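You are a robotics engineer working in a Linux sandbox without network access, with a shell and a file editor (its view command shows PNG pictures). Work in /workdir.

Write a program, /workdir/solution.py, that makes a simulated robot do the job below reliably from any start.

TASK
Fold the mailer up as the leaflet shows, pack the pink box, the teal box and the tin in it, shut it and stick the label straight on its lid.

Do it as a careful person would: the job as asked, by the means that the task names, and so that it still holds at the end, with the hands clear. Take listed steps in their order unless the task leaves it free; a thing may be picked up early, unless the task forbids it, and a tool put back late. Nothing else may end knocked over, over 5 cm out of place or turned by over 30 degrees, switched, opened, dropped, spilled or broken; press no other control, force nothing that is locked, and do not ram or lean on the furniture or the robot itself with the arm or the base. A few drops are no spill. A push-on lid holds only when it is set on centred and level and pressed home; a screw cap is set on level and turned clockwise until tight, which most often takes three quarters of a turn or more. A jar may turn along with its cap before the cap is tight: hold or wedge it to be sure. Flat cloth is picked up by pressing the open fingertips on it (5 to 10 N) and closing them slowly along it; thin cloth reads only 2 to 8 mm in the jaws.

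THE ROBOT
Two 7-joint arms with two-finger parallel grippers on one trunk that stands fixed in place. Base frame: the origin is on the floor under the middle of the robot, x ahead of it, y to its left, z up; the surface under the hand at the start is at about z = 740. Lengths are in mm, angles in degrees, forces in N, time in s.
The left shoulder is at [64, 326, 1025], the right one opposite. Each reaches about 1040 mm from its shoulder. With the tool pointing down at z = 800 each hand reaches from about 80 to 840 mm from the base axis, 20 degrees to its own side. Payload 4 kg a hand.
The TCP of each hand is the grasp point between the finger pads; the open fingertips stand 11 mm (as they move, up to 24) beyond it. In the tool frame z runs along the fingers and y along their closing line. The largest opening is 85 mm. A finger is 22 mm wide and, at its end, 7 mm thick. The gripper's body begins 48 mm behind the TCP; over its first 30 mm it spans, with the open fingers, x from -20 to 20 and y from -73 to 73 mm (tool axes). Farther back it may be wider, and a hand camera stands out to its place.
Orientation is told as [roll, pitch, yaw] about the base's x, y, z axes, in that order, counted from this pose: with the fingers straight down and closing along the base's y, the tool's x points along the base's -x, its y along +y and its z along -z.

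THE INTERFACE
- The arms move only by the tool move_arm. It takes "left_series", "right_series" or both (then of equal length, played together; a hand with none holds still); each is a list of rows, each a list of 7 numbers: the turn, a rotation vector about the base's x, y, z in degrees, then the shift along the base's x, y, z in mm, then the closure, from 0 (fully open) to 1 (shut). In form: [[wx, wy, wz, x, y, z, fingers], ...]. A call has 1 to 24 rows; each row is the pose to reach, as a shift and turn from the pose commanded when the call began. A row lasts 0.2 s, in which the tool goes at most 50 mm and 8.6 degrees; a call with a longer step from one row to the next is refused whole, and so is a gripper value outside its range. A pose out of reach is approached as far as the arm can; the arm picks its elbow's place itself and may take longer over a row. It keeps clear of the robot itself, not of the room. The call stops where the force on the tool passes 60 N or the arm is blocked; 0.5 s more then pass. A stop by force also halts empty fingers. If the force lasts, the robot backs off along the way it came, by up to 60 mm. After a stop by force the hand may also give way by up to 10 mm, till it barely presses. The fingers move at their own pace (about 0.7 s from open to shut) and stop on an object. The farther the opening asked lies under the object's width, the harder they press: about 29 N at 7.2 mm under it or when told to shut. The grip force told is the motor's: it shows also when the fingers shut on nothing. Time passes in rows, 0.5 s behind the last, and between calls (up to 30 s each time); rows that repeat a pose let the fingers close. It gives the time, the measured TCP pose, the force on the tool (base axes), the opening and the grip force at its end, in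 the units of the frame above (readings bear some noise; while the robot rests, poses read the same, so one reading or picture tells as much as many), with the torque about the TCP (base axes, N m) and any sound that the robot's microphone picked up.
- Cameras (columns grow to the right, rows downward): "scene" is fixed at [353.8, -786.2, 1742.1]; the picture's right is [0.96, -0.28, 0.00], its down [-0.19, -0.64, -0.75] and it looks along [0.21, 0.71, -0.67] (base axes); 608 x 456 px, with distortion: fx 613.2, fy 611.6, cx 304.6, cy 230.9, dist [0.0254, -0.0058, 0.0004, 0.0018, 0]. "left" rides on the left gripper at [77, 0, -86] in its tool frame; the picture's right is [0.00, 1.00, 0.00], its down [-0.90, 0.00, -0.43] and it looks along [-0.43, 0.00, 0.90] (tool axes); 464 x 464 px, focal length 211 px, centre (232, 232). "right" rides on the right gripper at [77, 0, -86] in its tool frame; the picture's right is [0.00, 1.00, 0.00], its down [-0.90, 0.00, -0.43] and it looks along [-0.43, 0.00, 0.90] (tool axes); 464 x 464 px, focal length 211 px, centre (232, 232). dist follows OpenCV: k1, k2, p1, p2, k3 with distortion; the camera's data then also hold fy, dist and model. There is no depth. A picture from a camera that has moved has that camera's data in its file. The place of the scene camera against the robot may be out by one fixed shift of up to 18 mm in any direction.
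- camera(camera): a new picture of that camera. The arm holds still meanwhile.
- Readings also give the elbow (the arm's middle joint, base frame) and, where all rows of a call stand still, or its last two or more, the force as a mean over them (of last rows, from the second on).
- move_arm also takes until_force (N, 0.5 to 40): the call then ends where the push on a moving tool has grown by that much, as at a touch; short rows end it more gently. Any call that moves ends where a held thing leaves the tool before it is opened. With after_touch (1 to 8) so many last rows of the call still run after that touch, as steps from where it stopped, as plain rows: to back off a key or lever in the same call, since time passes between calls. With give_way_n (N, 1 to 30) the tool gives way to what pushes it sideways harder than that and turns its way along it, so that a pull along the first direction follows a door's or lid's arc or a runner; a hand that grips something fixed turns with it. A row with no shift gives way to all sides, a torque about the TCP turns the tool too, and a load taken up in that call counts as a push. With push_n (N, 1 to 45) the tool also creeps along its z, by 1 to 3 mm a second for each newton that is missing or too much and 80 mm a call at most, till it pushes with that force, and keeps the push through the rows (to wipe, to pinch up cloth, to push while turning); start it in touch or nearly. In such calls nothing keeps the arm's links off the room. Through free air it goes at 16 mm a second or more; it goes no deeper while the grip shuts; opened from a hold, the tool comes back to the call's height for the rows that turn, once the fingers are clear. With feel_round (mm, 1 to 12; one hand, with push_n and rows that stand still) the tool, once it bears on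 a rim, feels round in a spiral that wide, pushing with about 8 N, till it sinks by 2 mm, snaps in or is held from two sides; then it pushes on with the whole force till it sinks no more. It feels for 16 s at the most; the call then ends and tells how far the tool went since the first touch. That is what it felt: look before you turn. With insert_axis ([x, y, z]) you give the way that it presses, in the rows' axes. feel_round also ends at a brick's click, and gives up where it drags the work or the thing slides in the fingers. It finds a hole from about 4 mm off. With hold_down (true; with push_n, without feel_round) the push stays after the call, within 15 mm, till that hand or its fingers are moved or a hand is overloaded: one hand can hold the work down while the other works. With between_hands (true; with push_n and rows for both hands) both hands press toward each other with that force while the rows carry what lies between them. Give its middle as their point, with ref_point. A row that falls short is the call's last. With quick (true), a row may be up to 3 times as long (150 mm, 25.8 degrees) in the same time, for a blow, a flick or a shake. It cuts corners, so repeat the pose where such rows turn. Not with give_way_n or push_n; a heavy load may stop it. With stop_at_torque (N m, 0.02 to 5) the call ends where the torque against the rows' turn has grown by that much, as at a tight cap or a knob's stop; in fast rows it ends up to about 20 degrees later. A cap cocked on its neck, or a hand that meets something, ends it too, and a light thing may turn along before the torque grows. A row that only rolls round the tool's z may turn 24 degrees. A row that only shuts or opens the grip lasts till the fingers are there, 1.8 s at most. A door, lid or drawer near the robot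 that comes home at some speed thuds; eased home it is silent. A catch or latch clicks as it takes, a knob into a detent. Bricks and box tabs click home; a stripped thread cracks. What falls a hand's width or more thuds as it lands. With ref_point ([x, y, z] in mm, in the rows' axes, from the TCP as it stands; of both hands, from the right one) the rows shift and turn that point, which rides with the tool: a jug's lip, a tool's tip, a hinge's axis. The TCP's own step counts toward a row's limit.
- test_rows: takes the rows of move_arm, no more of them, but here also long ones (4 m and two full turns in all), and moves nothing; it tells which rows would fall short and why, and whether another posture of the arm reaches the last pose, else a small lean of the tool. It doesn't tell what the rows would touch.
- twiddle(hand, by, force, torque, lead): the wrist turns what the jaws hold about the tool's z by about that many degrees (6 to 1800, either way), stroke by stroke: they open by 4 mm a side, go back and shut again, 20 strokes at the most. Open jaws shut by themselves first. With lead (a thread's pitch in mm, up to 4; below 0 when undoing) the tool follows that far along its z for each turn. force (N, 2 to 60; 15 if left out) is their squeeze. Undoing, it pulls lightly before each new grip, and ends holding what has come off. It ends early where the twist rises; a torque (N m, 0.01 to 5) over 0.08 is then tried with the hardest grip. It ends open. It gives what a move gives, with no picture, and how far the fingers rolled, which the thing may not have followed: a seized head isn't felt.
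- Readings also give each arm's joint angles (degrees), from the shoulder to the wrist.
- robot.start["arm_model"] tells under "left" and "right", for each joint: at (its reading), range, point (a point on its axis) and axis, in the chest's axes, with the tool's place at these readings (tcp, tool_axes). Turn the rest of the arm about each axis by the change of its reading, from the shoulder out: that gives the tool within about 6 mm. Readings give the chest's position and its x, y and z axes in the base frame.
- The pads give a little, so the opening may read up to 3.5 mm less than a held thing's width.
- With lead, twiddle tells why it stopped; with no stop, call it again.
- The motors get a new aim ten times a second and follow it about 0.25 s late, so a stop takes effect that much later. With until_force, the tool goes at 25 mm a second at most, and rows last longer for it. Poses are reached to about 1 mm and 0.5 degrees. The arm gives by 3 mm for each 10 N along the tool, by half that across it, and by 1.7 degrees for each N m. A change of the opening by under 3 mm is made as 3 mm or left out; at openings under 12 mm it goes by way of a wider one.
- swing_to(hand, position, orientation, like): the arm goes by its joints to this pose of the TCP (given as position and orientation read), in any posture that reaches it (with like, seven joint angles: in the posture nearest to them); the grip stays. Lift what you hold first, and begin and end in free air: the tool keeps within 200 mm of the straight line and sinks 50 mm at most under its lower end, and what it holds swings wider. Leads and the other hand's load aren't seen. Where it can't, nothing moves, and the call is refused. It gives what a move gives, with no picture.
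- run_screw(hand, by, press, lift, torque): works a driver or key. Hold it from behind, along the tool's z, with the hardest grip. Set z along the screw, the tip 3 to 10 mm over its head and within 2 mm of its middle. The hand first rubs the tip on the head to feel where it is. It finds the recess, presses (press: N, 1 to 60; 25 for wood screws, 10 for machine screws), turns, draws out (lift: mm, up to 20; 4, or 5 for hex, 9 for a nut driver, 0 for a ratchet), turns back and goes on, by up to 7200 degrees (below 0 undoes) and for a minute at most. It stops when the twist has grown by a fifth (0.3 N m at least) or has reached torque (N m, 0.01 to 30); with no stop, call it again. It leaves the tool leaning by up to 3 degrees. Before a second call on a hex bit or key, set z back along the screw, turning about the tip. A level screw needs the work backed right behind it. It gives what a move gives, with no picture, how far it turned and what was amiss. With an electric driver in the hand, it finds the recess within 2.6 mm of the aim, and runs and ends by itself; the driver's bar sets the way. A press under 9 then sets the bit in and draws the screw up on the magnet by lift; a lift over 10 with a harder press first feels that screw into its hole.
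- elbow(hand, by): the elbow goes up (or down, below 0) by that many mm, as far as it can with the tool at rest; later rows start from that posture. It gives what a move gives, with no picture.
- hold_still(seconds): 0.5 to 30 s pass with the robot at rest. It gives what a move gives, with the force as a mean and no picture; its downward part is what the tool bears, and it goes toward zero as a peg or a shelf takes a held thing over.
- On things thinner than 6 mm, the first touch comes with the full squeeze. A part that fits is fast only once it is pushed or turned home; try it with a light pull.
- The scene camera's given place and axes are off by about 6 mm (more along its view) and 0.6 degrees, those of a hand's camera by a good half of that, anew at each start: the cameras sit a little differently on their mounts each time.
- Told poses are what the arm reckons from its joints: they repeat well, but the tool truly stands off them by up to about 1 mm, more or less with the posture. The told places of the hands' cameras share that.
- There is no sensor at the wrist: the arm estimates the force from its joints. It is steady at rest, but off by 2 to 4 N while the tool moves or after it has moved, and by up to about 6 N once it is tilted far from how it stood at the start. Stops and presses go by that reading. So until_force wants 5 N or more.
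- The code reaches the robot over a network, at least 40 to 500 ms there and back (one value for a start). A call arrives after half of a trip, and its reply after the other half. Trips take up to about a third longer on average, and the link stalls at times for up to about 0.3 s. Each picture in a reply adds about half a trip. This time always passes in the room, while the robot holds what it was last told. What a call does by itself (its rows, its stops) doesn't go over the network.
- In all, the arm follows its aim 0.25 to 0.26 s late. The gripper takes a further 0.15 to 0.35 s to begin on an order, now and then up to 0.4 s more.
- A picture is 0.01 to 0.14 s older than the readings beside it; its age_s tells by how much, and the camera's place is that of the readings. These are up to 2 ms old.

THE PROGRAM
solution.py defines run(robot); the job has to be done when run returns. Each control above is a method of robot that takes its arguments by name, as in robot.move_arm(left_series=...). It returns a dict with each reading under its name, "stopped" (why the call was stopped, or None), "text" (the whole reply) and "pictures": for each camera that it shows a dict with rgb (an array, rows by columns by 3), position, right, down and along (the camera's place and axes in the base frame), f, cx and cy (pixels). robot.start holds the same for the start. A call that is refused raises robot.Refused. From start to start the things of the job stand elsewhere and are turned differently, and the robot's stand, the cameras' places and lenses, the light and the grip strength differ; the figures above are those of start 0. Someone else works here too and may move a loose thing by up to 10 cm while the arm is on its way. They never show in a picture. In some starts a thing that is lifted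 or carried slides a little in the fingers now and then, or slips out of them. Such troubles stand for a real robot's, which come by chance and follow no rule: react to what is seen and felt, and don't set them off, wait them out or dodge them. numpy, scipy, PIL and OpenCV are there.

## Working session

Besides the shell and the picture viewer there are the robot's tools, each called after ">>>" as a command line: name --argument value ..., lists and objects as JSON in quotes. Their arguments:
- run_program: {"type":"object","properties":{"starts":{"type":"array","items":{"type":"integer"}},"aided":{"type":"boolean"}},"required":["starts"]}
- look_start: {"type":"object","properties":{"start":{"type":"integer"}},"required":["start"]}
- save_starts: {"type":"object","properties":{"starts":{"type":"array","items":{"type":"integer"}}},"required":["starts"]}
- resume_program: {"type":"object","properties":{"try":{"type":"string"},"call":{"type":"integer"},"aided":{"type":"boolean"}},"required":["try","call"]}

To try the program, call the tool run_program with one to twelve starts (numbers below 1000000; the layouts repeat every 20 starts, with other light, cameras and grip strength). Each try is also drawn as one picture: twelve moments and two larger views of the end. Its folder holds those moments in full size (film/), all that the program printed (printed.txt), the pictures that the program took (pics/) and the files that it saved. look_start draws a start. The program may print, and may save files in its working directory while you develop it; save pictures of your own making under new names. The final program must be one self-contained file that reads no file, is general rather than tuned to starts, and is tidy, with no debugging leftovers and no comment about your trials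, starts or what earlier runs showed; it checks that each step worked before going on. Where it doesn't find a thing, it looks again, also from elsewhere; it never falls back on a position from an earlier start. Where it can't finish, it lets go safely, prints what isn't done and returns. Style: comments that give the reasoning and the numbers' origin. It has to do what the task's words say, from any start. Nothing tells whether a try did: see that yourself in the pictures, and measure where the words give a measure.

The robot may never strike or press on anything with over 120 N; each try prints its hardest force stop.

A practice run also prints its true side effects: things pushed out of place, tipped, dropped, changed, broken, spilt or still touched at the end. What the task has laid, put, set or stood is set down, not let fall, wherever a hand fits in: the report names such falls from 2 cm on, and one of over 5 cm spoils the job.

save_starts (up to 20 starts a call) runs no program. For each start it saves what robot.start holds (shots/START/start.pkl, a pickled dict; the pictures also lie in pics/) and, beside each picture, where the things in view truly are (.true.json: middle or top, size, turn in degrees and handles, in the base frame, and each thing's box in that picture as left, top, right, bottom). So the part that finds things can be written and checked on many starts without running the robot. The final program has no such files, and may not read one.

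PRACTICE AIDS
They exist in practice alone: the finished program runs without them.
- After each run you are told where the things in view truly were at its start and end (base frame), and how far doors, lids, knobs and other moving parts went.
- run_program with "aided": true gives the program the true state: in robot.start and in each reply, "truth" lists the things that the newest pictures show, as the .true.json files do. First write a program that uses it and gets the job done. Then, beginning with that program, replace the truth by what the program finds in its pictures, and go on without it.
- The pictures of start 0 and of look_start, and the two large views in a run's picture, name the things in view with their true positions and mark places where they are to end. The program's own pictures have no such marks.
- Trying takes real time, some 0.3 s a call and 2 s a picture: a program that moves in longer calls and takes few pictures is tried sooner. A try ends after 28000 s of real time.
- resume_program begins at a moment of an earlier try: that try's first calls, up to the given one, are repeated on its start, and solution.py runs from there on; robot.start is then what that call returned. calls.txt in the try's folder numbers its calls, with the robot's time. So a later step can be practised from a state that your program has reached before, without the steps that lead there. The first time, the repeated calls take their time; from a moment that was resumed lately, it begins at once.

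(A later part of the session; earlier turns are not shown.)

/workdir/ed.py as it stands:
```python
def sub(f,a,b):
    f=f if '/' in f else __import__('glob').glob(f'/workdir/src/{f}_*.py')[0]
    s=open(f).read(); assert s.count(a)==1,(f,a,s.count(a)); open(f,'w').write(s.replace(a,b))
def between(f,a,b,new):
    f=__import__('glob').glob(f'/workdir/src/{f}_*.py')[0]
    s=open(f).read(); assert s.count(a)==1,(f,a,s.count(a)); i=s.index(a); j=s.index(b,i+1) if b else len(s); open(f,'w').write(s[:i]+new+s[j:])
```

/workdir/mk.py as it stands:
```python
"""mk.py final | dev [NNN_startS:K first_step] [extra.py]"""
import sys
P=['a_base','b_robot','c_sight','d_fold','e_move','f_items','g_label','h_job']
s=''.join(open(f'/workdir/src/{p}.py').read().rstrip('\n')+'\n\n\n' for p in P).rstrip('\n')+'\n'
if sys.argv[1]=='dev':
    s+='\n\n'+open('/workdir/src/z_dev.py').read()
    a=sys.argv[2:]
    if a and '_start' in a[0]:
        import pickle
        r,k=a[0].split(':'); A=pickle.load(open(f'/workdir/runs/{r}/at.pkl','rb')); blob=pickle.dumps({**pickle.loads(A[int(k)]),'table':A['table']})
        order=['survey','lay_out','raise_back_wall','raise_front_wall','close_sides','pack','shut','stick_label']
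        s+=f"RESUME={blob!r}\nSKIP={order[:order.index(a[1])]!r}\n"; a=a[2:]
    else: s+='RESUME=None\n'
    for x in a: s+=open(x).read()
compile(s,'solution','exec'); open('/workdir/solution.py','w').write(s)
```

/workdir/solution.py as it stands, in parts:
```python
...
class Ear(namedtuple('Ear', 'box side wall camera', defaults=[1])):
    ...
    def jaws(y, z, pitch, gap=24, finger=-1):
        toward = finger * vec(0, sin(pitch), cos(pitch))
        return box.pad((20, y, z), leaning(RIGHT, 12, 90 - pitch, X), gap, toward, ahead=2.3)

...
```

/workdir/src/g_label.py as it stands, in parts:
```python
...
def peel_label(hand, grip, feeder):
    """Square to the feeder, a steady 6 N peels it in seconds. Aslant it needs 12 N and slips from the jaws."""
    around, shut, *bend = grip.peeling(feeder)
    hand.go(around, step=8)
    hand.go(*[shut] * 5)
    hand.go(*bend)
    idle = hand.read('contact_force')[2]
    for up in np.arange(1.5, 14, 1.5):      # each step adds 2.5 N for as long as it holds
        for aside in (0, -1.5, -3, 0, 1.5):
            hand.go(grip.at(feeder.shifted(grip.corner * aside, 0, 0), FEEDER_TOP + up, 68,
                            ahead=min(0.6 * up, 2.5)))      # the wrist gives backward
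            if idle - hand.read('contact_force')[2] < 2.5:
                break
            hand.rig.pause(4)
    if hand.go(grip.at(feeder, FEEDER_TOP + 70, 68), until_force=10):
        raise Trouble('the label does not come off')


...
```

```bash
cd /workdir; cat src/e_move.py src/f_items.py
```

```text
# ------------------------------------------------------ making room, moving the blank
#
# Outlines, in the mailer's frame, of what the hands sweep while they fold: below the height
# of the label feeder, and below that of the things to be packed (with a lane behind the lid).

HANDS_ZONE = prism([(-385, -105), (-385, 105), (-265, 138), (215, 135), (275, 118), (302, 16),
                    (302, -50), (270, -195), (200, -235), (-265, -135)], 0, 1)
LOW_ZONES = (prism(mirrored((275, -130), (275, 130)), 0, 1), prism(mirrored((185, 0), (185, 300)), 0, 1))
HUB = vec(0, 35, 0)     # middle of the smallest circle round the blank, close to its centre of mass


def low_zones(*frames):
    return [frame.at(zone) for frame in frames for zone in LOW_ZONES]


def rim(solids):
    """Points round what the solids cover of the table, 15 mm apart."""
    covered = np.uint8(Map.distance(solids) == 0)
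    contours = cv2.findContours(covered, cv2.RETR_EXTERNAL, cv2.CHAIN_APPROX_NONE)[0]
    j, i = np.vstack(contours)[::3, 0].T
    return np.c_[Map.XS[i], Map.YS[j], np.full(len(i), TABLE)]


def crowding(table, points):
    """Grows as the points come within 20 mm of an obstacle, and fast once they are in it."""
    return (np.maximum(0, 20 - table.clearance(points)) ** 2).sum(axis=-1)


def work_place(table, state, items, xs, ideal):
    """Where the mailer should lie: clear of obstacles, with few items in the way, near the `ideal`.

    Both arms reach all that they have to with the box between 20 mm right and 100 mm left.
    """
    square = Frame.on_table(*ideal, SQUARE)
    outline = square.local(rim([square.at(HANDS_ZONE),
                                *mailer_solids({**state, 'x': ideal[0], 'y': ideal[1], 'yaw': SQUARE})]))

    def cost(place):
        box = Frame.on_table(*place, SQUARE)
        return (crowding(table, box.at(outline)) / 10 + np.abs(np.subtract(place, ideal)) @ (1, 0.2)
                + 8 * (Map.away(low_zones(box), items.values()) <= 35).sum())

    x, y = min(product(xs, range(-20, 101, 10)), key=cost)
    return Frame.on_table(x, y, SQUARE)


def route(table, state, goal):
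    """Frames that lead the mailer to the goal: straight, or turning it where there is room."""
    box = frame_of(state)
    outline = box.local(rim(mailer_solids(state))) - HUB
    start, turn = np.r_[box.at(HUB)[:2], state['yaw']], wrap(SQUARE - state['yaw'])
    ways = []
    for turn in (turn, turn - 360 * np.sign(turn)):
        end = np.r_[goal.at(HUB)[:2], start[2] + turn]
        ways.append([start, end])
        for x, y in product(np.arange(table.edge + 45, 680, 25), range(-120, 170, 25)):
            ways.append([start, (x, y, start[2]), (x, y, end[2]), end])

    def stops(keys):
        return np.array(sweep(vec, *np.array(keys) * (1, 1, 3), step=15)) / (1, 1, 3)

    def cost(keys):
        x, y, yaw = stops(keys).T[..., None]
        points = np.stack([x + cos(yaw) * outline[:, 0] - sin(yaw) * outline[:, 1],
                           y + sin(yaw) * outline[:, 0] + cos(yaw) * outline[:, 1]], axis=-1)
        return len(x) + crowding(table, points).sum() / 100

    return [Frame.on_table(*stop).shifted(*-HUB) for stop in stops(min(ways, key=cost))]


def choose_ear(rig, table, state, items, walls, frames):
    """The hand and ear with which the blank gets farthest along the frames, and how many it passes."""
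    box = frame_of(state)

    def drawback(choice):
        hand, ear = choice
        end, held = ear.at_end(0, 0).p, ear.holding(0).p
        room = min([table.clearance(end[None])[0]]
                   + [np.hypot(item['x'] - end[0], item['y'] - end[1]) for item in items.values()])
        return (10 * max(0, 60 - room)                                  # for the open finger
                + max(0, 60 + hand.side * (end[1] - held[1]))           # arms should not cross
                - 100 * (state['ear', ear.side, ear.wall] > 30) - 40 * (ear.side == LEFT))

    choices = sorted([(hand, Ear(box, side, wall, camera)) for hand, side, wall, camera
                      in product(rig.hands.values(), (LEFT, RIGHT), walls, (1, -1))], key=drawback)
    for (low, high), share in product(((-np.inf, 100), (100, 250)), (1, 0.7, 0.4, 0.2)):
        count = max(1, round(share * len(frames)))
        for hand, ear in (choice for choice in choices if low <= drawback(choice) < high):
            poses = [ear._replace(box=frame).pinch(0, 80, slant=90) for frame in [box] + frames[:count]]
            if (hand.best_room(ear.lifting()[::9] + poses) > 8
                    and rig.hands[-hand.side].best_room([ear.holding(0)]) > 8):
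                return hand, ear, count
    raise Trouble('no ear of the blank can be reached')


def drag_by_ear(hand, ear, flat, frames):
    """Pressed fingertips would hold the blank to the table as fast as to themselves: it needs a handle."""
    holder, there = hand.rig.hands[-hand.side], ear._replace(box=frames[-1])
    # As the jaws open, the ear springs back against one of them and sets the blank back by 8 mm.
    way = [ear._replace(box=frame).pinch(0, 80, slant=90) for frame in frames]
    way.append(there.pinch(0, 80, slant=90, out=8))
    take_ear(hand, ear, flat, 90, way)
    away = [ear.holding(15), ear.holding(90, 100)]  # from the other wrist, if the arm can
    if holder.arm.room(holder.read('joint angles'), holder.aim, away) > 5:
        holder.go(*away)
    holder.reach([holder.parking()])
    hand.go(*way, *[way[-1].opened(76)] * 5, hand.arm.lifted(way[-1].opened(76), 100))
    if ear.side == RIGHT:   # left raised, it would prop its wall off the floor panel
        hand.go(*there.flattening(), step=15)
    hand.reach([hand.parking()])


def drag_by_wall(rig, box, frames):
    way = [wall_grip(frame, RIGHT, 16) for frame in frames]
    hand = take_front_wall(rig, box, RIGHT, way)
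    hand.go(*way)
    leave_front_wall(hand, frames[-1])


# -------------------------------------------------------------------------- packing
#
# The left hand does it, its jaws closing along the box. It leans 12 degrees to the front and
# takes each thing a little before its middle, to keep off the upright lid. The far end of the
# box is filled first, so that a thing that slips does not land on another.

BOX_SLOTS = {RIGHT: (46, 19), LEFT: (-46, 19)}
TIN_SLOT = (0, -16)
GRIP_OFFSET = {'pink box': 8, 'teal box': 8, 'tin': 1}
SKIM = 36   # things travel this high: over the others (24), yet too low to come to harm


def item_grip(frame, lean, offset, z=0):
    """On a thing that stands `z` over the frame."""
    return frame.tip((0, -offset, 11 + z), leaning(LEFT, 0, lean), 42).opened(0)


def from_shoulder(x, y):
    """Distance and bearing from the left shoulder."""
    return np.hypot(x - 60, y - 330), np.degrees(np.arctan2(y - 330, x - 60))


def grip_frames(table, name, item, solids):
    """The frames in which the jaws fit the thing, the best first: room beside it, the arm straight on."""
    straight = from_shoulder(item['x'], item['y'])[1] - 80
    yaws = straight + np.arange(0, 360, 30) if name == 'tin' else item['yaw'] + np.arange(0, 360, 90)
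    low, tall = (Map.distance([solid for solid in solids if solid[:, 2].max() > TABLE + z]) for z in (10, 70))

    def drawback(frame):
        fingers = frame.at([(x, y, 0) for x in (-40, -28, 28, 40) for y in (-18, 4)])
        body = frame.at([(-73, -25, 0), (73, -25, 0), (0, -40, 0), (0, -110, 0)])
        room = min(table.clearance(fingers).min() - 12, Map.read(low, fingers).min() - 5)
        return (40 * max(0, -room) + 10 * max(0, 20 - Map.read(tall, body).min())
                + abs(wrap(spin_of(frame.R)[2] - straight)))

    return sorted([Frame.on_table(item['x'], item['y'], yaw) for yaw in yaws], key=drawback)


def way_into(box, slot):
    """(frame, height) from beside the box over its left wall, keeping to the front, down into the slot."""
    beside, (x, y) = box.shifted(-215, -24, 0), slot
    entry = box.shifted(x - 20, -24, 3) if y < 0 else box.shifted(x, y, 3)
    return [(beside, SKIM), (beside, 61), (entry, 58), (box.shifted(x, y, 3), 58), (box.shifted(x, y, 3), -1)]


def carry_item(hand, name, grip, way, wide):
    """Take the thing, the jaws `wide` open, carry it along and set it down at the last pose by touch."""
    hand.go(grip.opened(wide).backed(45))
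    if hand.go(grip.opened(wide), until_force=12):
        raise Trouble(f'a finger met something beside the {name}')
    hand.go(*[grip] * 5)
    check_grip(hand, 18, 47, f'the {name}')     # 42 or 44 mm across, or half that if it has tipped over
    hand.go(*way[:-1], step=40, carrying=True)
    check_grip(hand, 18, 47, f'the {name}')
    if hand.go(way[-1], until_force=12, carrying=True) and hand.aim.p[2] > way[-1].p[2] + 12:
        hand.go(way[-2], *way[:-2][::-1], step=40, carrying=True)
        hand.go(grip, until_force=12, carrying=True)
        raise Trouble(f'the {name} met something on its way down, and was put back')
    loose = hand.aim.opened(52)
    hand.go(*[loose] * 5, loose.raised(90), step=20)


def free_spot(table, solids, others, item):
    """The nearest place off these solids with room all round, in easy reach; failing that, a tighter one."""
    reach = from_shoulder(*Map.CELLS.T[:2])[0]
    for room, near, far in ((58, 370, 730), (42, 330, 800)):
        good = (table.field > room) & (Map.distance(solids) > 55) & (Map.distance(others) > room + 10)
        spots = Map.CELLS[good.ravel() & (Map.CELLS[:, 0] > table.edge + room - 8) & (Map.CELLS[:, 1] > 150)
                          & (reach > near) & (reach < far)]
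        if len(spots):
            return spots[np.linalg.norm(spots - frame_of(item).origin, axis=1).argmin()]
    raise Trouble('there is no free place on the table')


def seen_inside(box, name, views):
    """Where in the box the thing's top shows (good to 10 mm), if half of it or more does."""
    spots = np.array([(x, y, 25) for x in range(-84, 85, 3) for y in range(-48, 49, 3)])
    shows = max((view.sample(np.uint8(view.masks[name]), view.project(box.at(spots))) for view in views),
                key=sum)
    return np.average(spots[:, :2], 0, shows) if shows.sum() * 3 ** 2 > 750 else None
```

```bash
cd /workdir; python3 - <<'E'
from ed import *
sub('g','"""Square to the feeder, a steady 6 N peels it in seconds. Aslant it needs 12 N and slips from the jaws."""',
 '"""Pull straight up and give the glue time: it yields to a steady 3 to 6 N, the jaws\' hold to about 10."""')
sub('g','''        for aside in (0, -1.5, -3, 0, 1.5):
''','''        for aside in (0, -1.5, -3, 0, 1.5):     # rocking helps to work it loose
''')
E
python3 mk.py final; awk 'length>110' solution.py | wc -l; awk '{print length}' solution.py | sort -n | tail -3; python3 -m pyflakes solution.py 2>&1 | head; python3 mk.py dev; cp -r src src_085
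```

```text
6
113
113
121
python3.13: No module named pyflakes
```

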